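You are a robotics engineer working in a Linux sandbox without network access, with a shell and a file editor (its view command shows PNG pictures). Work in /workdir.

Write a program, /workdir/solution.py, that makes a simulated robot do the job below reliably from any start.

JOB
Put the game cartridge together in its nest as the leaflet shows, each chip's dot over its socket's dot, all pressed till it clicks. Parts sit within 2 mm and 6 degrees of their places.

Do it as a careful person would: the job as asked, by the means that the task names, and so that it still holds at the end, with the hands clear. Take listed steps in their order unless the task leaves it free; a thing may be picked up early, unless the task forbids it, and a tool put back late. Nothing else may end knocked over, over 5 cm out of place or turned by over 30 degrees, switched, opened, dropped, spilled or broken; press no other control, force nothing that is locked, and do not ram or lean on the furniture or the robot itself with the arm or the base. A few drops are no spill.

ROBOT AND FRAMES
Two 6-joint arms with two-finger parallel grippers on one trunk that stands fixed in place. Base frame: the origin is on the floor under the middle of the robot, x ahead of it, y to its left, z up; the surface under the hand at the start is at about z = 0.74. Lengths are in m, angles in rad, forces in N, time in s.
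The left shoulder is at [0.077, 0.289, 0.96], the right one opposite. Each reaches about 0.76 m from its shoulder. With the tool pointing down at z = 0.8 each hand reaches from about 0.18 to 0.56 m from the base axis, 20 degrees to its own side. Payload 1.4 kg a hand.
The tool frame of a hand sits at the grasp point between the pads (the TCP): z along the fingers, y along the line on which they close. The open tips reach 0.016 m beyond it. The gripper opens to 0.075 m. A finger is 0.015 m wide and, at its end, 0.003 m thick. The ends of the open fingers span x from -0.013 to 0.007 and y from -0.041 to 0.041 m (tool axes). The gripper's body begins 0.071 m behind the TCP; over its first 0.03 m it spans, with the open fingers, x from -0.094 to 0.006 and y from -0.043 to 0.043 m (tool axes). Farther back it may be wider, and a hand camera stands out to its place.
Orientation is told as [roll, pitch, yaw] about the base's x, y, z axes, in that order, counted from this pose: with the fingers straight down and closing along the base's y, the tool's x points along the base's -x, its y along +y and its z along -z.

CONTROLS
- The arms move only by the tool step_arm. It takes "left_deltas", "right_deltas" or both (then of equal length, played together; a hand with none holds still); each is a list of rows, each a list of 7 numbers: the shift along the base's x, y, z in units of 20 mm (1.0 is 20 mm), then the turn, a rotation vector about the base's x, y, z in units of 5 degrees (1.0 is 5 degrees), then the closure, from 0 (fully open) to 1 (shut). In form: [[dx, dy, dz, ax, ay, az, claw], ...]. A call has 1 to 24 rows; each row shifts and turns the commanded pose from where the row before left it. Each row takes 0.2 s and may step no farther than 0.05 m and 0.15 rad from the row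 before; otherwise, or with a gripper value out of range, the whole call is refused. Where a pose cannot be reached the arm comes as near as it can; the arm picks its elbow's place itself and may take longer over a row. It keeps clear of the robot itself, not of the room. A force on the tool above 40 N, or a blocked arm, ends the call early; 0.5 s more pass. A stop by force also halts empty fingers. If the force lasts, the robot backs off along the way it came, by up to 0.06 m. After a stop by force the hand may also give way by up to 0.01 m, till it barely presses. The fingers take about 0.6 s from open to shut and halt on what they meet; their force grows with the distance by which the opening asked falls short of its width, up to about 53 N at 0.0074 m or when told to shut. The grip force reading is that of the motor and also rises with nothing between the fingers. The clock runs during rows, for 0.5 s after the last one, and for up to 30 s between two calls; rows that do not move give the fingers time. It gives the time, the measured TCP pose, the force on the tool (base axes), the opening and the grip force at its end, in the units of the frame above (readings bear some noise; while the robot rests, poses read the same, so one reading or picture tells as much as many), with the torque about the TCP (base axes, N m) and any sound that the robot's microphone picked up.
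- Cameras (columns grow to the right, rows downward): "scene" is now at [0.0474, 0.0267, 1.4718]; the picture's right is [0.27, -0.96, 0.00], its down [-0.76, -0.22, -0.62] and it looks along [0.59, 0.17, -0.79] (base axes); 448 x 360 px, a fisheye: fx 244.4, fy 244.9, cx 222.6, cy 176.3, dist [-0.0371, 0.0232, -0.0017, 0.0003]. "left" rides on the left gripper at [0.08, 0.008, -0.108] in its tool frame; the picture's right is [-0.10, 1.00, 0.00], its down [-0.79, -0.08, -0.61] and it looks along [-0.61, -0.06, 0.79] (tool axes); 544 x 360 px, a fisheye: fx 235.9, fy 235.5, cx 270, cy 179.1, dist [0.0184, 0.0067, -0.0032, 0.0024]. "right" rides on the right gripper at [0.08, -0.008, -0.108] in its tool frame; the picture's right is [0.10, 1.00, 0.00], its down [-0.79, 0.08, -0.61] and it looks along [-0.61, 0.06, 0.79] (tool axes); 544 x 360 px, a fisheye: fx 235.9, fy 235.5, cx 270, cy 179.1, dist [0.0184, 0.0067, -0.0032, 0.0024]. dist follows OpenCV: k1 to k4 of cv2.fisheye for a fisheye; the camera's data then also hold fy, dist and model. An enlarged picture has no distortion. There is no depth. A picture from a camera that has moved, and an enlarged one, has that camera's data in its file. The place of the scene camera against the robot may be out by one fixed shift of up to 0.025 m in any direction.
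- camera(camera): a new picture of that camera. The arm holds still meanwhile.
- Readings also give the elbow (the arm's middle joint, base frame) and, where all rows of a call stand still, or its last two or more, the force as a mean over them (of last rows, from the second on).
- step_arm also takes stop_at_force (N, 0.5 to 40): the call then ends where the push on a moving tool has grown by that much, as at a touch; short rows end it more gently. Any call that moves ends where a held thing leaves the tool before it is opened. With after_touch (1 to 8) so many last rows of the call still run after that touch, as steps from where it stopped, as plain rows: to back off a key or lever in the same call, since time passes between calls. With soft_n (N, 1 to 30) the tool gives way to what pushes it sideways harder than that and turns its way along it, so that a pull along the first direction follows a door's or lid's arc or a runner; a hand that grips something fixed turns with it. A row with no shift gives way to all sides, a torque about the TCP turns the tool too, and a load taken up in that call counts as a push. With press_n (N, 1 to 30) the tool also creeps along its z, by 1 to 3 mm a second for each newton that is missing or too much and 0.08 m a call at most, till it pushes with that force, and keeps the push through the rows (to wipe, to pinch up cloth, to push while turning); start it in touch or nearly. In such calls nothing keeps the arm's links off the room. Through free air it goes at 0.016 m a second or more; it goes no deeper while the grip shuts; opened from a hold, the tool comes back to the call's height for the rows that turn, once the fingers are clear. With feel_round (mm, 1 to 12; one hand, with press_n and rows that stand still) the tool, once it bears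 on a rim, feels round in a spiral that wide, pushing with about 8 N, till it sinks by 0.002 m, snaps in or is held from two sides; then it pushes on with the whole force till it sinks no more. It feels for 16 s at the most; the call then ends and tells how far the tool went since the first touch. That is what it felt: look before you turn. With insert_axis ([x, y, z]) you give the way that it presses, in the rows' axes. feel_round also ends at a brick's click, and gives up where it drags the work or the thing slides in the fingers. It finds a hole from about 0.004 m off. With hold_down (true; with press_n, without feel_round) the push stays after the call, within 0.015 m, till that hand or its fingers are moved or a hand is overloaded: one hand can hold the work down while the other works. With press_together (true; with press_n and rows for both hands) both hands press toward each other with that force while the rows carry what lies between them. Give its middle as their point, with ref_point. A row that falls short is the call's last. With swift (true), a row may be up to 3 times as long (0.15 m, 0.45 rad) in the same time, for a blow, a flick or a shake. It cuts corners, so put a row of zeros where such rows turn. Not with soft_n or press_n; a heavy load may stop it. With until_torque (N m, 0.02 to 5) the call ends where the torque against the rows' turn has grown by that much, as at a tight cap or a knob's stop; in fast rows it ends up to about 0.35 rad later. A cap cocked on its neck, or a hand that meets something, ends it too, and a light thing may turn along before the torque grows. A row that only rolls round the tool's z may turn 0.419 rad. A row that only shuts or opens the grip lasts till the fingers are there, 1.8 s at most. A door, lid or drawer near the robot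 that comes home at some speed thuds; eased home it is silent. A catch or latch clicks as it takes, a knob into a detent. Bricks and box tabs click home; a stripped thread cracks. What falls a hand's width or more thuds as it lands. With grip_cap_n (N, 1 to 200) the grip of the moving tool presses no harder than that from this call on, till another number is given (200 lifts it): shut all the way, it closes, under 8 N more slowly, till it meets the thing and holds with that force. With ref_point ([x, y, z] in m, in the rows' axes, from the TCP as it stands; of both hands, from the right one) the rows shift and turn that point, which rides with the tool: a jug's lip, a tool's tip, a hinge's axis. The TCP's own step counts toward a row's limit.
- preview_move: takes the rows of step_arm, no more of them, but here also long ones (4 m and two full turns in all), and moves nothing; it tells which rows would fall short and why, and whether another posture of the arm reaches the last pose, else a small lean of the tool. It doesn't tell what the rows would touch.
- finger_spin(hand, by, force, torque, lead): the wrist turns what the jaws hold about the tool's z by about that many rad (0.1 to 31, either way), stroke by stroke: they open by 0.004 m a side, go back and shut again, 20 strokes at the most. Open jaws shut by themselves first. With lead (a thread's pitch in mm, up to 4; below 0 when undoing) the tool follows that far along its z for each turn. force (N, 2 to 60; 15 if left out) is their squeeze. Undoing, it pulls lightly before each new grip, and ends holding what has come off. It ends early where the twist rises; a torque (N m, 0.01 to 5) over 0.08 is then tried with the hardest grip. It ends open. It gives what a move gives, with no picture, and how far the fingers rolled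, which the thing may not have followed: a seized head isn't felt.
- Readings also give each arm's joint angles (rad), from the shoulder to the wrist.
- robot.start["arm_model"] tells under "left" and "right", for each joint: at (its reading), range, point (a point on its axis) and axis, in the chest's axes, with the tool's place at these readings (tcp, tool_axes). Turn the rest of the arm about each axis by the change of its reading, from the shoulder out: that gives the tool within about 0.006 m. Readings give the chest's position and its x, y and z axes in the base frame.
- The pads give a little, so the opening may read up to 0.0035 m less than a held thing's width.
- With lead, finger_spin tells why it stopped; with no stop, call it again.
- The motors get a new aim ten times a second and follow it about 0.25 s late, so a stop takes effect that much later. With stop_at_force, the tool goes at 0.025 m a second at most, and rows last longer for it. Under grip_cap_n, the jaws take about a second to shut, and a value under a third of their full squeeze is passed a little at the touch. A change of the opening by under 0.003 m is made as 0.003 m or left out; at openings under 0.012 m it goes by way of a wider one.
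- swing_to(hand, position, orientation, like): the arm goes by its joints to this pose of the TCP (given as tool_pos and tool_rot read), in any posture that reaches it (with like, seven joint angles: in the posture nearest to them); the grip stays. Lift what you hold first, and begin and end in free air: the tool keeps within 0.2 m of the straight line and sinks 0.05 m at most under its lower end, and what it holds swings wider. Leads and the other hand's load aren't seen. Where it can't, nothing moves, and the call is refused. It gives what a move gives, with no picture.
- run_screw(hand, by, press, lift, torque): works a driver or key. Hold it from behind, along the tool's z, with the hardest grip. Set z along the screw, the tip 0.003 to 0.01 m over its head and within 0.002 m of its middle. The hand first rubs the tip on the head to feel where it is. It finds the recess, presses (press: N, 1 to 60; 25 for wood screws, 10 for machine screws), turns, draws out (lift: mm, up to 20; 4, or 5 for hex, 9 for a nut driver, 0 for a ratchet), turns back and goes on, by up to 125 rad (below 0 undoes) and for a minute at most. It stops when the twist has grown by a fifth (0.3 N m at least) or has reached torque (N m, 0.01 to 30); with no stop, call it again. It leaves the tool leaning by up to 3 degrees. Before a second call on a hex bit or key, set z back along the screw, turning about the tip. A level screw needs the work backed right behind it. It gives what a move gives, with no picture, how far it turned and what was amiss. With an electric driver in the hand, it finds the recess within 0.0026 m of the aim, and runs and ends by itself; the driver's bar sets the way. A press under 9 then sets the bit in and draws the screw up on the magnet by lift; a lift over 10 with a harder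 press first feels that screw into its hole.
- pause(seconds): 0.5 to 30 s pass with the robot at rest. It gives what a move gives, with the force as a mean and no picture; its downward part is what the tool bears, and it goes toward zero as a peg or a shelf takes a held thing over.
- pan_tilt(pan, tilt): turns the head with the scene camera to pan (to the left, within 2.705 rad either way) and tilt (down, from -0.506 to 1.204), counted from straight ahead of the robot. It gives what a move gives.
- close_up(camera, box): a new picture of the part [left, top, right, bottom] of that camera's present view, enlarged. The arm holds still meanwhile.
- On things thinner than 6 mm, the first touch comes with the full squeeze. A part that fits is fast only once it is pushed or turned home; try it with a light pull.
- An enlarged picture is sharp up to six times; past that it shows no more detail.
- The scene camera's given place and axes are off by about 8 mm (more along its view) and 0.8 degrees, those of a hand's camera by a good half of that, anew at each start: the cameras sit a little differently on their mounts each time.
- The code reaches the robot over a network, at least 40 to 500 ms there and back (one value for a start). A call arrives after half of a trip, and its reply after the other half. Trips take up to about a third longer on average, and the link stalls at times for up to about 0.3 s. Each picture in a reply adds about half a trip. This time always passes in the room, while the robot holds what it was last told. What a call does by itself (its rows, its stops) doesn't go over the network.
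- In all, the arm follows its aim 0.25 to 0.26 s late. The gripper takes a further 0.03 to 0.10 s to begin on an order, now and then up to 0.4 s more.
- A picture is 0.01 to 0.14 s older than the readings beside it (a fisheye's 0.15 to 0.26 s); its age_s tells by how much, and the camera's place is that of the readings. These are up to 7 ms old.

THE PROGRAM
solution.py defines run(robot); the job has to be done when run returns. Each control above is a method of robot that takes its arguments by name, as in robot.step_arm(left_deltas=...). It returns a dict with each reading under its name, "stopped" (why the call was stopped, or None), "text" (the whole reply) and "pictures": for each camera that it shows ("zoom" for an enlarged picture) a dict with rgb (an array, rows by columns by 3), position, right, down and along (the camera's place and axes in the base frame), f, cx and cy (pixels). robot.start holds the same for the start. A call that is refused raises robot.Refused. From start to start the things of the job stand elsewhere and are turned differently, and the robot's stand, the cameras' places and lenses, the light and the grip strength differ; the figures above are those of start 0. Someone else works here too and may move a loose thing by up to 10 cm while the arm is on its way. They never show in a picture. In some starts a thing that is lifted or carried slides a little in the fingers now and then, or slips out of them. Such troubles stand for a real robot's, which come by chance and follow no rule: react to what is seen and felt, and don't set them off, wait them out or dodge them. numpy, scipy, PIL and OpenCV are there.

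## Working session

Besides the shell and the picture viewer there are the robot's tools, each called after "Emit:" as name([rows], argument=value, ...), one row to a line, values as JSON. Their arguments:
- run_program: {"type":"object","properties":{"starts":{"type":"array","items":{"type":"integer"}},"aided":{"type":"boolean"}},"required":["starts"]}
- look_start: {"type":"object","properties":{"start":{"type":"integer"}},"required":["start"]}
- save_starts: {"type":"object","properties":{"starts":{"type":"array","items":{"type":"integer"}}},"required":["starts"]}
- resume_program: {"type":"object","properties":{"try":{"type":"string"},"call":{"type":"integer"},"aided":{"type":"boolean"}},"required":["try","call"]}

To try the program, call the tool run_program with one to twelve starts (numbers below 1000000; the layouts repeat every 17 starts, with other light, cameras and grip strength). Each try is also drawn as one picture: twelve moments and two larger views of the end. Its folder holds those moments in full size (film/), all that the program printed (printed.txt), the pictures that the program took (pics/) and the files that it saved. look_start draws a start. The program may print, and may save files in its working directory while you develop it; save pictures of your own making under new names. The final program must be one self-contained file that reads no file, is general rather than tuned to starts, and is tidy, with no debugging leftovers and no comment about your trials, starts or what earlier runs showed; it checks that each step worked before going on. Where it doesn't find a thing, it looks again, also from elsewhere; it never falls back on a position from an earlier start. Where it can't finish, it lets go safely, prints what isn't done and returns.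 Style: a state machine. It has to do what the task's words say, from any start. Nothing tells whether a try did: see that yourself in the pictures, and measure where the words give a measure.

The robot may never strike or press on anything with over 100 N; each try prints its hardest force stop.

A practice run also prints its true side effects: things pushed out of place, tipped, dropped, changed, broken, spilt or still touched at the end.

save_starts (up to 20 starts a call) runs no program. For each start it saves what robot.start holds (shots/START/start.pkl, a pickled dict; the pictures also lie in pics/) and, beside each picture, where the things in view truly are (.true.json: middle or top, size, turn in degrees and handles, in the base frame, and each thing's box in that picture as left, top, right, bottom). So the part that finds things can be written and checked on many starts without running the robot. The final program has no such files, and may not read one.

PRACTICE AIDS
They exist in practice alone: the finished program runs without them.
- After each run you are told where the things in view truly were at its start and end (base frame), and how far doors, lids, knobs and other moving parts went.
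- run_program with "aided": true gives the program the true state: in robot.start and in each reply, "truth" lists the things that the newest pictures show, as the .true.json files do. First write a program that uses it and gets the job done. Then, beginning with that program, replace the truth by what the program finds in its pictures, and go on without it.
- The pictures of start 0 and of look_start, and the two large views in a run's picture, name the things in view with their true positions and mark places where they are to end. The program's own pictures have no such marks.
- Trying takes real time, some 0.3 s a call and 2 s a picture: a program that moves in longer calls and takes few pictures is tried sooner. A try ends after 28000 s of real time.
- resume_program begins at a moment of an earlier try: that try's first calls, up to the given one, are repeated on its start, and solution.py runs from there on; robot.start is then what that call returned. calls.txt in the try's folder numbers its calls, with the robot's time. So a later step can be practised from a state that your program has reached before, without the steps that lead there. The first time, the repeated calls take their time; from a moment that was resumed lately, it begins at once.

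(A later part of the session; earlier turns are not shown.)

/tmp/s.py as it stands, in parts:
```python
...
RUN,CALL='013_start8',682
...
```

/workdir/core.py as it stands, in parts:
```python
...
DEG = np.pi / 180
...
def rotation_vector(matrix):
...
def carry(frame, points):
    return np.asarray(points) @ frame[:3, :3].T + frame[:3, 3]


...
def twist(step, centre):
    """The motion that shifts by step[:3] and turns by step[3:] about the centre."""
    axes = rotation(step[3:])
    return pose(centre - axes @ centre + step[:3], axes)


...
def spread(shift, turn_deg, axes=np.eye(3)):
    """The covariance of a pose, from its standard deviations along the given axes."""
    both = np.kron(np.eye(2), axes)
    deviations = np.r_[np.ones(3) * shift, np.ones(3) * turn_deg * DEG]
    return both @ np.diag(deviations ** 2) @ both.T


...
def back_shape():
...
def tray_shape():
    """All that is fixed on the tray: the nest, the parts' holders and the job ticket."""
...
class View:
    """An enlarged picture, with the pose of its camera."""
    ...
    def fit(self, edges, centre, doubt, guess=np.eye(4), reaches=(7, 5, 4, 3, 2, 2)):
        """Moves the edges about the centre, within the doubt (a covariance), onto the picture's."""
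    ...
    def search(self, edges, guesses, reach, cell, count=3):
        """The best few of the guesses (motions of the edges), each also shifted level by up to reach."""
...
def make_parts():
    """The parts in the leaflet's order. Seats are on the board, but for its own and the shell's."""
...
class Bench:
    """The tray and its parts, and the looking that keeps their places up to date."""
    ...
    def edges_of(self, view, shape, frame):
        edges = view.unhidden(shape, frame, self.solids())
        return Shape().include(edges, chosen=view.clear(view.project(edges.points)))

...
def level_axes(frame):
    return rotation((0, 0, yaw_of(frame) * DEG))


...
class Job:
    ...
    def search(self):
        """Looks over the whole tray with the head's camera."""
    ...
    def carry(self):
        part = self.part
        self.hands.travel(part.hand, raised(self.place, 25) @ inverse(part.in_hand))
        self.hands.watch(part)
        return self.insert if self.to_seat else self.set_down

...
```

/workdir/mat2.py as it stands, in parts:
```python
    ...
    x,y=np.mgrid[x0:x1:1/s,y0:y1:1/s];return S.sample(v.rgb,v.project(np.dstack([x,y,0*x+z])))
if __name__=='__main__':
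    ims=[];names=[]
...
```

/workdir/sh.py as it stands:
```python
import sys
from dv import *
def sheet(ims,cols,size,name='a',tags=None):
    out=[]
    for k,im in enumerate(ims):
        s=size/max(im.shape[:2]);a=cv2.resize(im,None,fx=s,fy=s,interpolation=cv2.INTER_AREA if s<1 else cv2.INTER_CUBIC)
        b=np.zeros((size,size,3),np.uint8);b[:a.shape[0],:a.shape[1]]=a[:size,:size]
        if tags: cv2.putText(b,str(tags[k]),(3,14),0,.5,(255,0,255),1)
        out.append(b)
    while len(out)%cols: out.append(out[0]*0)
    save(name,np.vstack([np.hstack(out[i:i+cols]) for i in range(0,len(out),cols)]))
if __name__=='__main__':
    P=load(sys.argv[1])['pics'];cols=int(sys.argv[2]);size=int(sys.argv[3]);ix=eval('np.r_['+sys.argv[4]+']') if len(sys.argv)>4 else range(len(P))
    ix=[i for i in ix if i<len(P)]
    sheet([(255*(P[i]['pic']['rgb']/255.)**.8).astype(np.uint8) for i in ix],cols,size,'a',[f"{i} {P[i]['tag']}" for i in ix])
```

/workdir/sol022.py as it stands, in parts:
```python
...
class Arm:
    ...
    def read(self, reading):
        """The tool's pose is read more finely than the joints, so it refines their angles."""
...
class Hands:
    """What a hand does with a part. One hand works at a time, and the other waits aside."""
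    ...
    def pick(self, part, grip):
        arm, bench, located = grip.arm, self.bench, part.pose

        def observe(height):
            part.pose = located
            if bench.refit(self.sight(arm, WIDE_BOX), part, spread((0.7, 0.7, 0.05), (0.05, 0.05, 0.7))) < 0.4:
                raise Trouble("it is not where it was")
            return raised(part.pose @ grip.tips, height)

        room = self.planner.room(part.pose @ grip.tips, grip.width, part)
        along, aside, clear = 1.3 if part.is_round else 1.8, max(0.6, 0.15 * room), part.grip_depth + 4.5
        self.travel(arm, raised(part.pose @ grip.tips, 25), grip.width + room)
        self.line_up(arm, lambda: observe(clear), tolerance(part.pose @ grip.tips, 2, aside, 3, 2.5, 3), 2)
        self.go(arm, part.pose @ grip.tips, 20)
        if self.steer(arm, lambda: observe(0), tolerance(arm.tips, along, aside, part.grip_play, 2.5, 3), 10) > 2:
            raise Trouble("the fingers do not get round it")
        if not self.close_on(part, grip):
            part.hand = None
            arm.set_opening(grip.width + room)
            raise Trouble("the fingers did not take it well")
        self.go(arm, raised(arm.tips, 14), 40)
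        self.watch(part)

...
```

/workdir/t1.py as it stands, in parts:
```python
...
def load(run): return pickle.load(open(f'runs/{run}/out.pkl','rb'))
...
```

View /workdir/v/a.png

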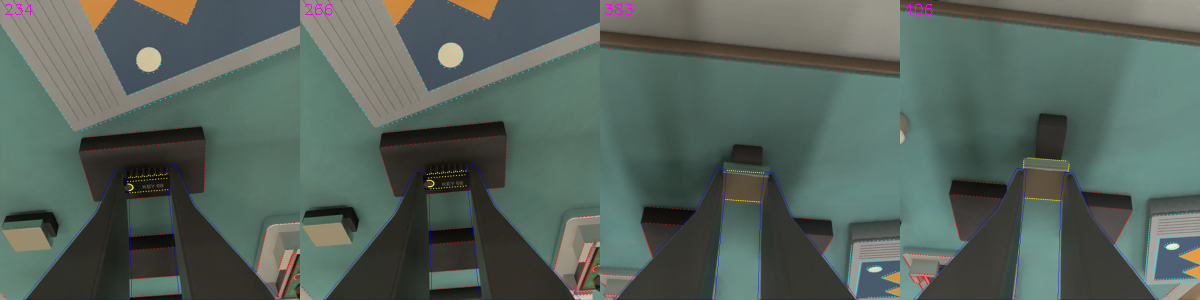

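```bash
cd /workdir; python3 sm.py 022; cat sm.py lg.py replay.py
```

```text
022_start4 snaps 6 press 32,22,22,16,16,22,27 landings 7 relays 1
      95 STOP t hand): the held thing left the tool; the co
      95 board: the arm did not get there
      143 game: the fingers did not take it well
      480 front: it slid in the fingers
      501 front: it is not in its seat
022_start6 snaps 6 press 22,22,22,16,22,27 landings 7 relays 1
022_start10 snaps 6 press 22,22,22,22,22,27 landings 10 relays 0
022_start11 snaps 6 press 22,22,16,16,16,27 landings 11 relays 0
      37 board: the fingers did not take it well
      285 lock: the fingers did not take it well
      328 lock: it is not where it was
      337 lock: it is not where it was
      375 lock: the fingers did not take it well
022_start12 snaps 6 press 22,22,16,22,22,27 landings 7 relays 0
022_start14 snaps 6 press 16,22,16,16,22,22 landings 7 relays 2
      121 save: the fingers did not take it well
      235 lock: the fingers did not take it well
      267 lock: the fingers did not take it well
      384 tin: the fingers did not take it well
      407 tin: the arm did not get there
022_start15 snaps 6 press 22,22,22,22,22,22 landings 7 relays 1
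      423 front: the fingers do not get round it
022_start16 snaps 6 press 22,22,16,16,22,22 landings 7 relays 0
      172 lock: it is not where it was
      214 lock: the fingers did not take it well
      229 lock: the fingers did not take it well
      353 tin: the fingers did not take it well
      373 tin: the fingers did not take it well
      430 front: the fingers did not take it well
import sys,glob,re,pickle,numpy as np
for d in sorted(glob.glob(f'runs/{sys.argv[1]}*'),key=lambda d:(d[:8],int(d.split('start')[1]))):
    L=open(d+'/log.txt').read().splitlines();part='';ev=[];bores=[]
    for l in L:
        m=re.match(r'\[(\d+) \d+s\] (.*)',l)
        if not m: continue
        t=m[2]
        if t.startswith('STATE'): part=' '.join(t.split()[2:3])
        if t.startswith('TROUBLE'): ev.append(f'{m[1]} {part}: {t[8:48]}')
        if t.startswith('STOPPED'): ev.append(f'{m[1]} STOP {t[30:75]}')
        if t.startswith('TEXT') and 'snap' not in t: ev.append(f'{m[1]} {t[5:150]}')
        if t.startswith('bore'): bores.append(t.split()[1])
    print(d[5:],'snaps',sum(l.count('snap') for l in L if 'heard' in l),'press',','.join(bores),'landings',sum('landed' in l for l in L),'relays',sum('STATE set_down' in l for l in L))
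    for e in ev: print('     ',e)
import sys,re
run=sys.argv[1];lo,hi=(map(int,sys.argv[2].split(':')) if len(sys.argv)>2 else (0,9999));skip=sys.argv[3] if len(sys.argv)>3 else 'reg q|watch|steer|rel |STATE'
for l in open(f'runs/{run}/log.txt'):
    m=re.match(r'\[(\d+) \d+s\] (.*)',l)
    if m and lo<=int(m[1])<=hi and not re.search(skip+'|stops so far',l):
        t=re.sub(r'-?\d+\.\d*',lambda x:('%.1f'%float(x[0])).replace('-0.0','0').replace('.0','') if abs(float(x[0]))>=1 else ('%.2f'%float(x[0])).replace('0.','.'),m[2])
        print(m[1],re.sub(r'\s+',' ',t).replace('[ ','[').replace(' ]',']')[:150])
"python3 replay.py RUN [first:last:step calls to draw] [cols size]"
import sys,pickle,glob,cv2,numpy as np,importlib.util
from t1 import draw
from sh import sheet
run=sys.argv[1];rec=pickle.load(open(f'runs/{run}/rec.pkl','rb'))
spec=importlib.util.spec_from_file_location('sol','solution.py');S=importlib.util.module_from_spec(spec);spec.loader.exec_module(S)
want=set(eval('np.r_['+sys.argv[2]+']').tolist()) if len(sys.argv)>2 else set();ims={}
FILES=sorted(glob.glob(f'runs/{run}/pics/*_zoom.png'),key=lambda f:int(f.split('/')[-1].split('_')[0]))
class End(BaseException):pass
class Rep:
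    replay=True;start=rec['start'];Refused=RuntimeError;k=0
    def __getattr__(s,m):
        def call(**kw):
            if s.k>=len(rec['log']) or (want and s.k>max(want)): raise End
            mm,_,r=rec['log'][s.k];s.k+=1
            if mm!=m: print('diverged',s.k,m,mm);raise End
            r=dict(r);r['pictures']={c:{**p,'rgb':cv2.imread(FILES.pop(0))[...,::-1].copy()} for c,p in r['pictures'].items()}
            return r
        return call
def hook(b,v):
    if S.STATE['n'] in want:
        e=b.landmarks(v);sets=[e.points[v.clear(v.project(e.points))]]+[b.edges_of(v,p.shape,p.pose).points for p in b.parts if p.pose is not None and not p.measured]
        ims[S.STATE['n']]=draw(v,sets if 'raw' not in sys.argv else [])
S.STATE['draw']=hook
import io,contextlib
try:
    with contextlib.redirect_stdout(sys.stdout if "loud" in sys.argv else io.StringIO()): S.run(Rep())
except End:pass
if ims: sheet(list(ims.values()),int(sys.argv[3]) if len(sys.argv)>3 else 4,int(sys.argv[4]) if len(sys.argv)>4 else 480,'a',list(ims))
```

```bash
cd /workdir; python3 replay.py 022_start14 234,383,406,360 2 700; python3 lg.py 022_start14 355:412 'reg q|steer|rel '
```

```text
356 let go 10.2
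357 STATE inspect coin cell
358 back 211 680 [-.10 .05 -.14]
358 rest .93 [.43 .04 1.3 -.46 -.08 .00] False
358 STATE press coin cell
368 TEXT heard: snap
368 bore 16 [2.2, -.50, 17.5]
370 STATE inspect coin cell
371 back 231 823 [.35 .21 .01]
371 rest .88 [.03 -.06 .24 -1 -.21 .00] True
371 STATE next_part coin cell
371 STATE locate tin shield
375 seek 12 .95 [-55 -190.1 8 -179.4 .00]
375 STATE plan tin shield
375 route right 18.1 90.6 20 True [-13.5 -30.4 13.1] 90.1
375 STATE pick tin shield
382 closed 17.2 [.55 -.01 -.10 .19 -.18 -.24] [-.60 -.76 -1.5 -.17 .01 -.05]
383 SLID? .57 [1, 1, 1, 1] 1
383 grasp 1 [-.09 .24 9 25.8 -.07 3.5] [-.00 -2.6 -9.3 -25.9 -.18 -3.8]
384 TROUBLE the fingers did not take it well
384 STATE locate tin shield
388 seek 12 .98 [-55 -190.5 8 .60 .00]
388 STATE plan tin shield
388 route right 18.1 90.6 20 True [-13.5 -30.4 13.1] 90.1
388 STATE pick tin shield
403 closed 17.2 [.11 .11 .34 -1.2 -.41 .14] [-.11 .23 -.00 .12 -.00 .06]
404 SLID? .50 [1, 1, 1, 1] 1
404 grasp 1 [-.01 .73 1.2 -17.3 -.18 .07] [.23 .74 -1.3 16.2 -.27 .01]
406 watch .92 [.02 -.02 .01 .04 -.28 -.08]
406 STATE carry tin shield
407 TROUBLE the arm did not get there
407 STATE plan tin shield
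407 route right 17.2 -89.4 2.4 False [-75 -70 .00] 90.1
407 STATE carry tin shield
409 watch .92 [-.01 -.01 -.01 .02 -.30 -.05]
409 STATE set_down tin shield
```

View /workdir/v/a.png

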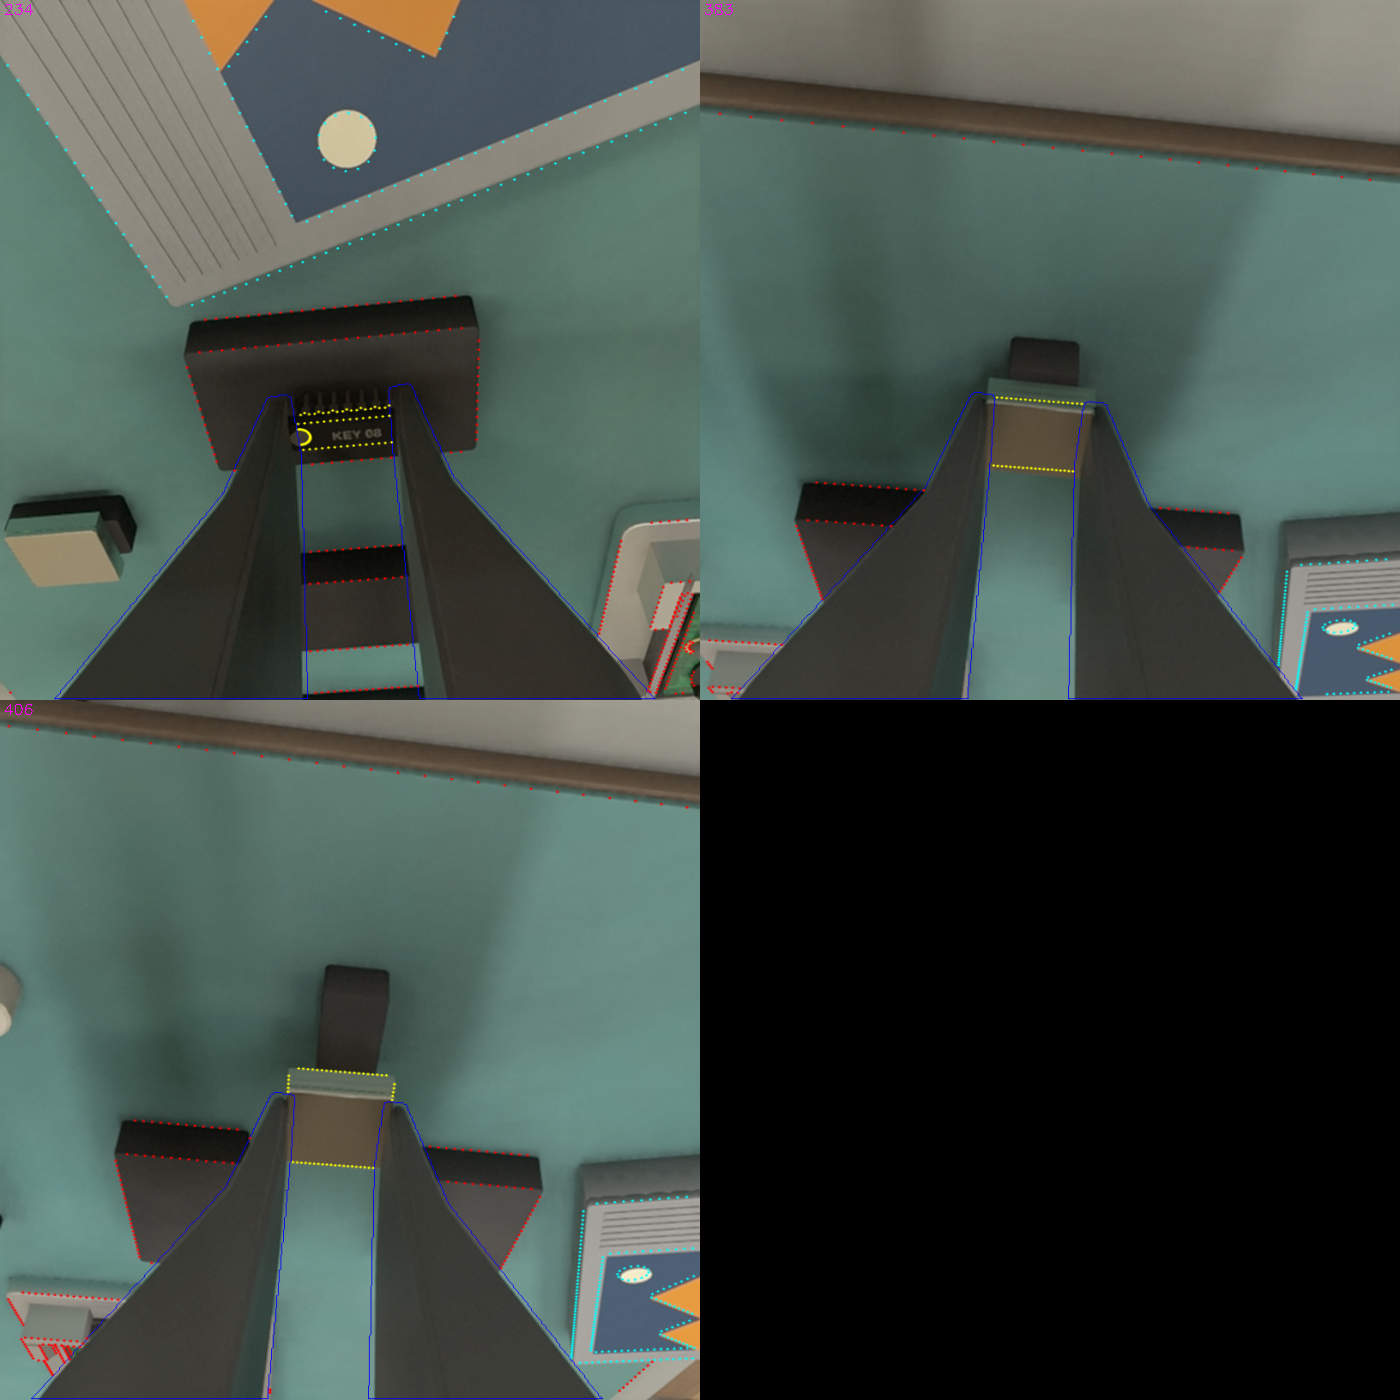

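```bash
cd /workdir; cat > gr.py <<'E'
import sys,glob,re
def short(t): 
    t=re.sub(r'-?\d+\.\d*',lambda x:('%.1f'%float(x[0])).replace('-0.0','0').replace('.0','') if abs(float(x[0]))>=1 else ('%.2f'%float(x[0])).replace('0.','.'),t)
    return re.sub(r'\s+',' ',t).replace('[ ','[').replace(' ]',']')
for d in sorted(glob.glob(f'runs/{sys.argv[1]}*'),key=lambda d:(d[:8],int(d.split('start')[1]))):
    L=open(d+'/log.txt').read().splitlines();part='';buf=[]
    for i,l in enumerate(L):
        m=re.match(r'\[(\d+) \d+s\] (.*)',l)
        if not m: continue
        t=m[2]
        if t.startswith('STATE'): part=t.split()[2]
        if t.startswith('closed'): buf=[short(t)]
        if t.startswith('SLID?'): buf.append(short(t))
        if t.startswith('grasp'):
            bad=any('TROUBLE' in x for x in L[i+1:i+3])
            if bad or len(buf)>1: print(d[9:],m[1],part,'BAD' if bad else 'ok',' | '.join(buf+[short(t)]))
E
python3 gr.py 022
```

```text
start4 142 game BAD closed 39.4 [-.48 -.20 .66 -.04 -.06 -.44] [3.6 1.1 2.8 .07 -.69 .14] | grasp .98 [1.5 -.06 2 .04 -.54 -.10] [2.7 .61 2.3 .04 -.39 -.30]
start4 517 front ok closed 57.3 [.58 -.43 -.15 -.28 -.08 -.51] [-.32 .74 .41 .12 .10 .14] | SLID? .62 [.83, .83, .37, .84] 1 | grasp .84 [.18 -.73 .38 -.25 -2.4 -.66] [-.20 .96 -1 .08 2.5 .30]
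start6 203 lock ok closed 19.1 [-.10 -.61 .56 .94 -1.8 -1.2] [.00 .00 .10 -.00 .00 -.00] | SLID? .72 [.93, .93, .92, .93] 1 | grasp .93 [-.17 .01 -1.4 -.10 -2 1.4] [-.25 -.55 2.1 1 .23 -2.6]
start6 261 coin ok closed 18.5 [-.21 .32 .05 .58 .16 -.24] [-.16 -.37 -.60 -.20 -.17 -.02] | SLID? .79 [.75, .75, .80, .80] 1 | grasp .79 [-.35 -.22 -.39 .16 -.23 -.02] [-.01 -.07 .06 .22 .23 -.22]
start10 227 coin ok closed 18.6 [.59 .53 .09 .27 -.52 -.56] [-.30 -.10 .00 -.00 -.00 .00] | SLID? .62 [.90, .90, .90, .90] 1 | grasp .90 [.27 .72 -1.6 -1.1 .49 -.00] [.16 -.38 1.8 1.3 -1 -.57]
start11 114 game ok closed 39.6 [.67 .74 -.40 .64 .12 .80] [-.08 .50 .11 .00 -.11 .06] | SLID? .72 [.75, .70, .70, .34] 1 | grasp .72 [.50 -.01 -.37 -.06 -.09 .36] [.30 .75 -.09 .69 .15 .42]
start11 284 lock BAD closed 19.2 [.31 -.46 .79 -.47 .32 -.87] [.12 .40 .08 -.08 .01 -.41] | SLID? .45 [.43, .43, .38, .38] 1 | grasp .45 [-.22 .07 .80 -.04 .33 -.28] [.52 -.32 .21 -.52 .02 -.94]
start11 374 lock BAD closed 19.2 [-.22 .14 .03 .36 -.69 -.14] [.24 -.39 2.4 -.05 .04 .11] | SLID? .59 [.62, .62, .62, .62] 1 | grasp .59 [.20 -.09 1.9 -.16 -.54 .22] [.02 -.81 .75 .34 -.12 -.34]
start11 416 lock ok closed 19.2 [-.27 .40 .53 -1.2 1.1 .65] [.40 .08 .10 .10 -.05 -.36] | SLID? .74 [.77, .77, .17, .17] 1 | grasp .74 [-.31 .02 .56 -.34 .94 .12] [.14 .45 -.02 -.70 .16 .24]
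start11 507 coin ok closed 18.2 [-.45 -.54 -1 -.06 .08 -.35] [.10 .20 .00 .00 -.00 -.06] | SLID? .65 [.72, .72, .72, .72] 1 | grasp .65 [-.77 -.17 -1.1 .09 .20 .01] [.43 -.26 -.10 -.13 -.13 -.38]
start12 234 coin ok closed 18.2 [.71 .40 .23 .05 .14 .64] [-2.2 .07 -.52 .16 .29 -.00] | SLID? .78 [.93, .93, .93, .93] 1 | grasp .78 [-.51 -.13 -.04 -.02 .17 .00] [-1.2 .10 -.33 .21 .27 .61]
start12 291 tin ok closed 17.3 [-.10 -1.4 .03 -.90 -.49 -.29] [1.7 .52 .03 .05 -.29 .30] | SLID? .59 [.97, .97, .97, 1] 1 | grasp .97 [.11 -1.2 -1 -.35 .06 -3.5] [1.4 .04 .97 -.51 -.81 3.5]
start14 72 game ok closed 39.6 [-1.2 .32 .59 2.1 1.4 .71] [-.12 .47 -.07 .26 .09 .01] | SLID? .64 [.61, .62, .48, .63] 1 | grasp .64 [-1.8 -.11 .43 2 1.6 .50] [.34 1.2 .07 .42 -.01 .26]
start14 120 save BAD closed 15.3 [.34 -.20 -.19 .18 -.26 -.18] [-.75 .16 -2.4 -.10 .22 -.22] | grasp .88 [-.06 -.94 -2.3 -.19 -.01 .03] [-.25 .80 -1.1 .27 .01 -.39]
start14 178 save ok closed 15.3 [1.6 -.44 .17 -.60 .00 .20] [.41 -.22 -.41 -.05 -.03 -.06] | SLID? .74 [.78, .78, .68, .68] 1 | grasp .74 [.37 .83 .30 -.32 .48 -.18] [1.6 -1.8 -.43 -.36 -.48 .43]
start14 234 lock BAD closed 19.2 [-.93 1.1 -.19 .19 .63 .33] [.03 -.50 .19 .00 -.06 -.00] | SLID? .43 [.43, .43, .35, .35] 1 | grasp .43 [-1.3 .18 -.18 .02 .56 -.06] [.30 .70 .17 .18 .09 .40]
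start14 266 lock BAD closed 19.2 [-.23 -.06 1 .74 -1.2 .20] [.97 -.43 .07 -.06 -.23 -.19] | SLID? .42 [.37, .37, .42, .44] 1 | grasp .42 [-.66 .28 1 .07 -1.4 -.04] [1.2 -.94 .15 .58 .08 .05]
start14 283 lock ok closed 19.2 [-.61 -.66 -.37 .46 -.88 .06] [.80 .44 .32 .12 -.35 .15] | SLID? .68 [.75, .18, .75, .18] 1 | grasp .68 [-.33 .10 -.19 .40 -1.3 -.10] [.43 -.12 -.07 .24 .17 .36]
start14 383 tin BAD closed 17.2 [.55 -.01 -.10 .19 -.18 -.24] [-.60 -.76 -1.5 -.17 .01 -.05] | SLID? .57 [1, 1, 1, 1] 1 | grasp 1 [-.09 .24 9 25.8 -.07 3.5] [-.00 -2.6 -9.3 -25.9 -.18 -3.8]
start14 404 tin ok closed 17.2 [.11 .11 .34 -1.2 -.41 .14] [-.11 .23 -.00 .12 -.00 .06] | SLID? .50 [1, 1, 1, 1] 1 | grasp 1 [-.01 .73 1.2 -17.3 -.18 .07] [.23 .74 -1.3 16.2 -.27 .01]
start14 436 tin ok closed 17.2 [-.20 -.83 .57 -.12 .01 -.08] [-.30 -.39 -.10 .00 -.00 -.00] | SLID? .69 [.95, .95, .93, .95] 1 | grasp .95 [.01 -1 -.28 -1.9 -.00 .35] [-.34 .53 .76 1.9 .01 -.42]
start15 158 save ok closed 29.7 [-.82 .91 .33 -1.1 -.52 .28] [-.10 .07 .10 -.11 -.01 -.34] | SLID? .79 [.85, .79, .79, .81] 1 | grasp .79 [-1.9 -.07 .29 .64 -.15 -.03] [.84 .99 .09 -1.9 -.33 .01]
start16 213 lock BAD closed 19.5 [-1 1.2 -.95 .04 .52 .33] [-.76 1.9 .18 .38 .30 .09] | SLID? .17 [.57, .57, .57, .57] 1 | grasp .57 [-1.7 -.04 -3.2 -.07 2.3 2.6] [-.42 2.9 2.4 .49 -1.4 -2.2]
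start16 228 lock BAD closed 19.2 [.47 -.40 .69 .84 -1.1 .39] [.32 .20 .01 .00 -.06 .00] | SLID? .45 [.49, .49, .43, .45] 1 | grasp .45 [.31 -.00 .68 .13 -1.1 -.05] [.43 -.19 .06 .71 .04 .45]
start16 248 lock ok closed 19.2 [-1.1 -1 .10 .14 -.46 .17] [.36 .52 .16 .26 -.21 -.26] | SLID? .73 [.73, .73, .26, .26] 1 | grasp .73 [-1 .05 .20 .18 -.85 -.11] [.35 -.57 -.01 .23 .22 .01]
start16 352 tin BAD closed 17.7 [.98 .67 -.50 -1.1 -.65 -.00] [.55 .42 .16 .00 -.23 .07] | SLID? .00 [] 1 | grasp .00 [.01 .88 -.44 -1.1 -.00 -.02] [1.9 -.03 .01 -.00 -.89 -.01]
start16 372 tin BAD closed 17.5 [.32 .34 -.24 -.09 -.12 -.39] [-.12 .46 -.14 .28 .00 .02] | SLID? .05 [.40, .25, .25, .25] 1 | grasp .40 [.03 .91 -9.4 1.4 -.03 .13] [.02 .26 8.8 -1.2 -.10 -.47]
start16 429 front BAD closed 57.5 [-.15 .46 -.48 .15 .07 .04] [-.41 .79 -1.6 .28 .05 -.06] | grasp .99 [-.25 1.4 -2.3 .49 .18 -.00] [-.08 -.14 .13 -.05 -.08 .04]
```

```bash
cd /workdir; cat > dump.py <<'E'
"python3 dump.py RUN: pickles what close_on sees"
import sys,pickle,glob,cv2,numpy as np,importlib.util,copy,io,contextlib
run=sys.argv[1];rec=pickle.load(open(f'runs/{run}/rec.pkl','rb'))
spec=importlib.util.spec_from_file_location('sol',sys.argv[2]);S=importlib.util.module_from_spec(spec);spec.loader.exec_module(S)
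FILES=sorted(glob.glob(f'runs/{run}/pics/*_zoom.png'),key=lambda f:int(f.split('/')[-1].split('_')[0]))
class End(BaseException):pass
class Rep:
    start=rec['start'];Refused=RuntimeError;k=0
    def __getattr__(s,m):
        def call(**kw):
            if s.k>=len(rec['log']): raise End
            mm,_,r=rec['log'][s.k];s.k+=1
            if mm!=m: print('diverged',s.k,m,mm,file=sys.stderr);raise End
            r=dict(r);r['pictures']={c:{**p,'rgb':cv2.imread(FILES.pop(0))[...,::-1].copy()} for c,p in r['pictures'].items()}
            return r
        return call
S.STATE['draw']=lambda b,v:None
OUT=[]
f=S.Hands.find_in_hand
def g(self,view,part,doubt,usual):
    b=self.bench
    e=dict(run=run,n=S.STATE['n'],part=b.parts.index(part),kind='close' if usual==1 and sys._getframe(1).f_code.co_name=='close_on' else 'watch',rgb=view.rgb,camera=view.camera.copy(),f=view.focal,mid=view.middle,covered=view.covered.copy(),
           pose=part.pose.copy(),tips=part.hand.tips,doubt=doubt,usual=usual,poses=[None if p.pose is None else p.pose.copy() for p in b.parts],back=b.back_pose.copy(),reg=view.registered)
    q=f(self,view,part,doubt,usual);e['q']=q;e['after']=part.pose.copy()
    if e['kind']=='close': OUT.append(e)
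    return q
S.Hands.find_in_hand=g
try:
    with contextlib.redirect_stdout(io.StringIO()): S.run(Rep())
except End:pass
pickle.dump(OUT,open(f'/tmp/close_{run}.pkl','wb'));print(run,len(OUT))
E
nproc; time (for r in runs/022_*; do echo $(basename $r); done | xargs -P 4 -I{} python3 dump.py {} sol022.py)
```

```text
2
022_start12 7
022_start10 7
022_start11 9
022_start15 8
022_start14 13
022_start16 12
022_start4 10
022_start6 8
real	3m36.472s
user	6m51.715s
sys	0m6.078s
```

```bash
cd /workdir; cat > cv.py <<'E'
import sys,glob,pickle,numpy as np,importlib
import core as S
from core import *
np.set_printoptions(precision=1,suppress=True,linewidth=200)
U=np.array([1,1,1,57.3,57.3,57.3])
def load():
    for f in sorted(glob.glob('/tmp/close_*.pkl')):
        for e in pickle.load(open(f,'rb')):
            v=View(dict(rgb=e['rgb'],f=e['f'],cx=e['mid'][0],cy=e['mid'][1]),e['camera']);v.covered=e['covered']
            b=Bench.__new__(Bench);b.tray,b.parts,b.back_shape,b.back_pose=tray_shape(),make_parts(),back_shape(),e['back']
            for p,q in zip(b.parts,e['poses']): p.pose=q
            yield e,v,b,b.parts[e['part']]
def rel(e,m,p):
    A=S.level_axes(e['tips']);d=np.r_[carry(m,p.top)-p.top,rotation_vector(m[:3,:3])]
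    return np.r_[d[:3]@A,d[3:]@A]*U
if __name__=='__main__':
  for e,v,b,p in sorted(load(),key=lambda t:t[0]['part']):
    edges=b.edges_of(v,p.shape,p.pose)
    f0=v.fit(edges,p.top,e['doubt'])
    wide=e['doubt']+spread((0.6,0.35,0.2),(0.5,0.6,1.0),S.level_axes(e['tips']))
    f1=v.fit(edges,p.top,wide,reaches=(10,7,5,4,3,2,2))
    gs=v.search(edges,[twist(np.r_[0,0,0,0,0,a*DEG],p.top) for a in (-4,-2,0,2,4)],5,0.4,3)
    f2=max([v.fit(edges,p.top,wide,g) for g in gs] or [f1],key=lambda f:f.matched)
    print(e['run'][9:],e['n'],p.name[:4],f0.seen,'%.2f %.2f %.2f'%(f0.quality,f1.quality,f2.quality),rel(e,f0.motion,p),rel(e,f1.motion,p),rel(e,f2.motion,p) if abs(f2.quality-f1.quality)>.03 else '')
E
python3 cv.py | sed 's/  */ /g; s/\[ /[/g; s/-0\. /0 /g; s/ 0\./ ./g; s/-0\./-./g'
```

```text
10 27 boar 591 .93 .92 .92 [0.3 . .2 .2 -.2 . ] [0.3 . .2 .3 -.2 . ] 
11 60 boar 593 .93 .93 .93 [0.2 .1 -.1 -.4 -.7 -.3] [0.3 . -.3 -.5 -.8 -.3] 
12 26 boar 594 .89 .89 .89 [0.2 0 .2 -.7 -.2 .8] [0.1 0 .4 -.8 -.1 .8] 
14 30 boar 589 .88 .89 .89 [0.1 -.1 .3 -.8 -.2 .1] [0 -.1 .5 -.8 -.1 .1] 
15 36 boar 588 .92 .92 .92 [-.1 0 0 . .1 -.3] [-.1 0 0 .1 .1 -.3] 
16 33 boar 592 .89 .91 .91 [0.2 . .1 . -.3 -.1] [0.1 . .3 .1 -.2 -.1] 
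4 51 boar 575 .88 .88 .88 [0.2 . .1 .7 -.1 -.1] [0.1 . .2 .7 -.1 -.1] 
4 90 boar 589 .90 .91 .91 [0 . 0 0 .1 -.1] [0 . -.1 -.1 .1 -.1] 
6 26 boar 593 .90 .90 .90 [0.2 -.1 . .3 -.1 0 ] [0.1 -.1 .1 .4 -.1 0 ] 
10 71 game 193 .92 .97 .97 [-.7 . -.1 .1 -.6 -.1] [-.7 0 -.2 . -1.1 -.1] 
11 114 game 196 .72 .71 .73 [0.1 . . .1 .1 -.4] [0.1 . . .1 .2 -.4] 
12 79 game 209 .90 .89 .89 [0.1 0 . 0 -.2 .2] [0. 0 .1 . -.5 .3] 
14 72 game 206 .64 .64 .64 [0.5 .1 .1 -2. 0 -.5] [0.3 . .2 -1.9 0 -.2] 
15 93 game 195 .89 .89 .89 [0 .1 . -.1 -.1 -.1] [-.1 .1 .1 -.1 -.1 -.1] 
16 78 game 194 .90 .91 .91 [0.4 . .1 .3 .1 -.4] [0.3 . .2 .4 .3 -.3] 
4 142 game 209 .98 .99 .99 [-.1 . . 0 -.2 .1] [-.1 .1 0 0 -.4 .1] 
4 161 game 199 .92 .94 .93 [0.2 .1 .1 0 -.2 -.2] [0.2 .1 .2 -.1 -.2 -.2] 
6 67 game 190 .94 .95 .95 [-.5 . -.1 -.1 .1 .1] [-.6 . 0 -.1 .2 .1] 
10 121 save 141 .90 .91 .91 [-.6 -.1 .1 .5 -.2 -.1] [-.6 -.1 .1 .5 -.2 -.1] 
11 194 save 144 .96 .95 .95 [0. 0 .2 . -.2 -.3] [-.1 0 .3 .2 -.1 -.4] 
12 136 save 147 .90 .90 .90 [-.1 0 . . -.2 .1] [-.1 0 .1 . -.4 .2] 
14 120 save 139 .88 .95 .95 [0.8 -.1 .9 . -.3 0 ] [0.2 0 2. .1 -.3 .1] 
14 141 save 157 .89 .89 .89 [0.4 . .1 0 -.3 .3] [0.3 . .2 . -.8 .3] 
14 178 save 149 .74 .76 .76 [0.5 -.5 -.3 . -.3 .2] [0.3 -.5 .1 .3 -.6 .2] 
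15 158 save 159 .79 .82 .82 [1. .1 .1 -.6 -.4 . ] [1. .1 .3 -.5 -1.2 .1] 
15 194 save 145 .95 .95 .95 [0.5 . . -.6 .1 0 ] [0.5 . .1 -.8 .1 -.1] 
16 126 save 150 .93 .93 .93 [0.4 .1 .1 -.5 -.3 .4] [0.4 .1 .1 -.4 -.4 .5] 
4 222 save 147 .95 .93 .93 [-.1 .1 . 0 -.5 .1] [-.1 .1 .1 0 -.6 .1] 
6 116 save 157 .87 .87 .87 [0.7 . . -.1 -.3 .2] [0.6 . .2 -.2 -.7 .2] 
6 150 save 142 .91 .93 .93 [0.3 -.1 .1 .2 -.2 .3] [0.3 -.2 .2 .2 -.4 .3] 
10 173 lock 75 .91 .91 .91 [0.8 . . -.1 0 .3] [0.8 . .1 -.1 -.1 .7] 
11 284 lock 77 .45 .43 .43 [0.6 -.1 . . 0 .3] [0.6 -.1 .1 0 0 .2] 
11 374 lock 79 .59 .62 .62 [-.3 .1 -.7 .2 -.1 -.2] [-.4 .1 -.5 .2 -.3 -.8] 
11 416 lock 80 .74 .74 .75 [0.2 0 . .3 .1 -.1] [0.3 0 . .3 .4 -.3] 
12 181 lock 64 .94 .94 .94 [0.2 . . 0 0 0 ] [0.2 . .1 0 0 .1] 
14 234 lock 74 .43 .43 .43 [0.4 -.2 .1 0 . .1] [0.4 -.2 .1 0 . .1] 
14 266 lock 73 .42 .42 .42 [0.9 -.3 .1 -.1 . . ] [0.9 -.3 .1 0 . .1] 
14 283 lock 76 .68 .76 .76 [0.1 -.1 0 -.4 .1 .1] [0. -.2 0 -.6 .4 .8] 
15 250 lock 77 .90 .91 .91 [0. 0 . -.2 0 .6] [0. 0 . -.2 0 1. ] 
16 213 lock 76 .17 .42 .42 [0.3 -.1 . 0 0 . ] [2.3 .1 .2 .2 -.2 -.6] 
16 228 lock 77 .45 .47 .47 [0.3 . . -.1 0 . ] [0.3 0 . -.1 0 .3] 
16 248 lock 77 .73 .73 .73 [0.1 -.1 0 -.2 .2 .1] [0. -.1 0 -.3 .5 .4] 
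4 283 lock 83 .90 .90 .90 [0.1 . . .4 -.1 -.2] [0.1 . . .2 -.2 -.4] 
6 203 lock 76 .72 .91 .91 [1.1 -.1 .1 -.3 0 .4] [1.4 -.2 .1 .4 . -1. ] 
10 227 coin 48 .62 .71 .71 [0.5 -.1 . . -.1 . ] [0.6 -.2 .1 .1 -.6 . ] 
11 507 coin 46 .65 .72 .72 [0.3 . . -.1 -.1 0 ] [0.3 -.1 . -.5 -.2 0 ] 
12 234 coin 46 .78 .74 .89 [0.2 .1 . 0 .2 . ] [0.2 .2 0 -.1 .5 0 ] [-.3 -.2 . 0 -.8 0 ]
14 339 coin 47 .91 .91 .91 [0.2 . . -.1 .1 . ] [0.2 .1 . -.1 .1 . ] 
15 305 coin 46 .91 .80 .98 [0.6 . . -.1 .4 0 ] [0.3 -.3 . 1.1 -.4 .2] [0.7 .1 0 -.3 .8 0 ]
16 295 coin 51 .88 1.00 .98 [0.1 -.1 . . -.2 . ] [0.4 .2 . -.5 .5 . ] 
4 346 coin 46 .80 .72 .96 [-.1 .1 . 0 .2 . ] [0 .3 0 -.2 .5 . ] [-.5 0 .1 . -1. . ]
6 261 coin 48 .79 .79 .79 [0.2 .1 .1 -.1 .1 . ] [0.2 .1 .1 -.2 .2 . ] 
10 312 tin 40 .85 .88 .90 [-.2 .2 -.4 .1 .1 -.1] [-.3 .1 -.3 .1 .2 -.4] 
11 563 tin 42 .98 1.00 1.00 [0.7 . . -.2 .1 .3] [0.7 .1 . -.2 .2 .7] 
12 291 tin 39 .59 .90 .90 [0.7 -.6 . -.4 -.1 .3] [0.6 .2 .1 -.7 -.2 2.1] 
14 383 tin 37 .57 1.00 1.00 [0.4 -.3 .7 . -.3 -.1] [0.4 -.2 .7 .3 -.9 -1. ] 
14 404 tin 40 .50 1.00 1.00 [0.1 . . . -.3 0 ] [0.3 . .1 . -1.4 -.1] 
14 436 tin 42 .69 .88 .88 [0.6 -.1 . . -.1 . ] [0.8 0 . . .9 -.2] 
15 349 tin 42 1.00 1.00 1.00 [0.2 . .2 -.1 .1 .1] [0.3 .2 .1 -.1 .2 .4] 
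16 352 tin 0 .00 .00 .00 [0. . . . . .] [0. . . . . .] 
16 372 tin 11 .05 .20 .40 [-.2 0 0 0 0 . ] [-.7 0 -.1 0 -.1 .1] [2. .1 .2 .1 .3 -.4]
16 386 tin 39 .97 1.00 1.00 [0.3 -.2 .5 .1 -.2 -.1] [0.4 -.1 .5 .1 -.4 -.3] 
4 418 tin 40 1.00 1.00 1.00 [1.1 0 .1 . .2 -.1] [1.1 0 .1 . .3 -.2] 
6 306 tin 42 .98 .98 .98 [0.4 -.1 .3 0 .2 0 ] [0.5 . .2 0 .3 0 ] 
10 356 fron 284 1.00 1.00 1.00 [0.2 0 .5 . .1 . ] [0.2 0 .5 . .2 . ] 
11 624 fron 288 .99 .99 .99 [-.1 . -.1 -.9 -.3 . ] [0 . -.2 -.9 -.3 . ] 
12 334 fron 286 .90 .99 .99 [0. 0 .6 .1 -.2 .1] [-.2 0 .9 -.1 -.1 .1] 
14 492 fron 286 .98 .97 .97 [0. -.1 .1 .1 -.1 -.2] [0 -.1 .1 .1 -.1 -.2] 
15 457 fron 254 .93 .94 .94 [-.8 . .2 -.9 -.4 -.7] [-.8 .1 .5 -.9 -.3 -.7] 
16 429 fron 284 .99 .99 .99 [0.5 . 1. .1 -.1 . ] [0.5 0 1.1 .2 0 0 ] 
16 444 fron 285 .94 .96 .96 [0.3 . .1 -.2 -.2 . ] [0.2 .1 .3 -.4 -.2 . ] 
4 473 fron 286 .91 .99 .99 [-.1 .1 .3 -.2 -.3 -.4] [-.3 .2 .5 -.6 -.3 -.4] 
4 517 fron 286 .62 .85 .85 [0.3 .1 . .7 -.2 .6] [0.6 0 -.3 2.7 . .7] 
6 354 fron 283 .95 .97 .97 [-.1 -.1 .1 .4 -.2 -.4] [-.1 -.1 .2 .8 -.2 -.4] 
```

```bash
cd /workdir; python3 lg.py 022_start11 286:340 'rel |watch' | grep -v 'reg q' | head -50; python3 lg.py 022_start16 155:172 'rel |watch'| grep -v 'reg q'; python3 lg.py 022_start16 325:352 'rel |watch|steer|reg q'; python3 replay.py 022_start16 171,335:346 4 400
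```

```text
289 seek 12 .86 [-90 -125.3 10.2 -179.8 .00]
289 STATE plan lock chip
289 route left 20.1 .17 5 True [-13.4 -11.7 14.1] -89.7
289 STATE pick lock chip
293 steer [-2.6 1.8 -3.5 .54 .56 -.35] .28 2.1
295 steer [2.6 -3.5 7.3 -.77 -.72 -.26] .11 3.7
297 steer [-2 1.7 -11.5 .69 .55 -.42] .13 4.1
300 steer [2.5 -2 12.6 -.42 -.62 -.13] .07 4.6
303 steer [-3.6 2.3 -14.4 .91 1.1 -.11] .16 5.4
305 steer [.87 -1 7.5 -.12 -.23 .02] .06 2.6
307 steer [-2.6 2.9 -15.1 1.2 .94 -.09] .26 5.6
310 steer [2.1 -2.1 12 -.31 -.46 .02] .20 4.4
315 steer [-4.7 4.3 -5 1.2 .95 -.25] .32 4.1
317 steer [1.6 -2.4 11.6 -.50 -.62 .70] .11 4.3
319 steer [5.3 -6.1 -3.3 -.49 -.59 .25] .36 5
322 steer [-2.3 3.8 4.3 1.4 .89 .03] .32 3.2
325 steer [-.17 .47 -5.1 .90 .79 -.25] .36 1.8
328 TROUBLE it is not where it was
328 STATE locate lock chip
333 tilted .78 .79 5.8 [-85.1 -116.1 5.2]
333 seek 12 .78 [-87 -117.2 10.2 179.9 .00]
333 STATE plan lock chip
333 route left 20.1 -.05 25 True [-13.4 -11.7 14.1] -89.7
333 STATE pick lock chip
337 TROUBLE it is not where it was
337 STATE locate lock chip
155 back 177 766 [-.43 -.16 -.15]
155 rest .78 [-.06 -.05 .43 -.03 .38 -.07] True
155 STATE next_part save chip
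155 STATE locate lock chip
159 seek 12 .87 [-89.8 -125 10.2 179.9 .00]
159 STATE plan lock chip
159 route left 20.1 -.13 15 True [-13.3 -11.7 14.1] -89.9
159 STATE pick lock chip
164 steer [.67 -2.4 3.2 -.45 -.08 -.35] .31 2
166 steer [-.62 .92 .36 .17 .03 .50] .20 .72
168 steer [-.19 -.28 1.3 .04 .11 .09] .60 1.9
170 steer [-1 1.2 -2.1 .29 .20 -.27] .42 3.1
172 TROUBLE it is not where it was
172 STATE locate lock chip
326 TEXT heard: snap
326 bore 16 [-3.5, -2.1, 15.2]
328 STATE inspect coin cell
329 back 263 624 [-.46 -.35 .05]
329 rest .80 [.00 -.02 -.69 .70 .51 .00] True
329 STATE next_part coin cell
329 STATE locate tin shield
333 tilted 1 1 4.5 [-55.7 -188.6 1.8]
333 seek 12 1 [-56.3 -188.6 .00 -.01 .00]
333 STATE plan tin shield
333 route right 18.1 90 10 True [-14.2 -30.9 13.1] 90.3
333 STATE pick tin shield
351 closed 17.7 [.98 .67 -.50 -1.1 -.65 -.00] [.55 .42 .16 .00 -.23 .07]
352 SLID? .00 [] 1
352 grasp .00 [.01 .88 -.44 -1.1 -.00 -.02] [1.9 -.03 .01 -.00 -.89 -.01]
```

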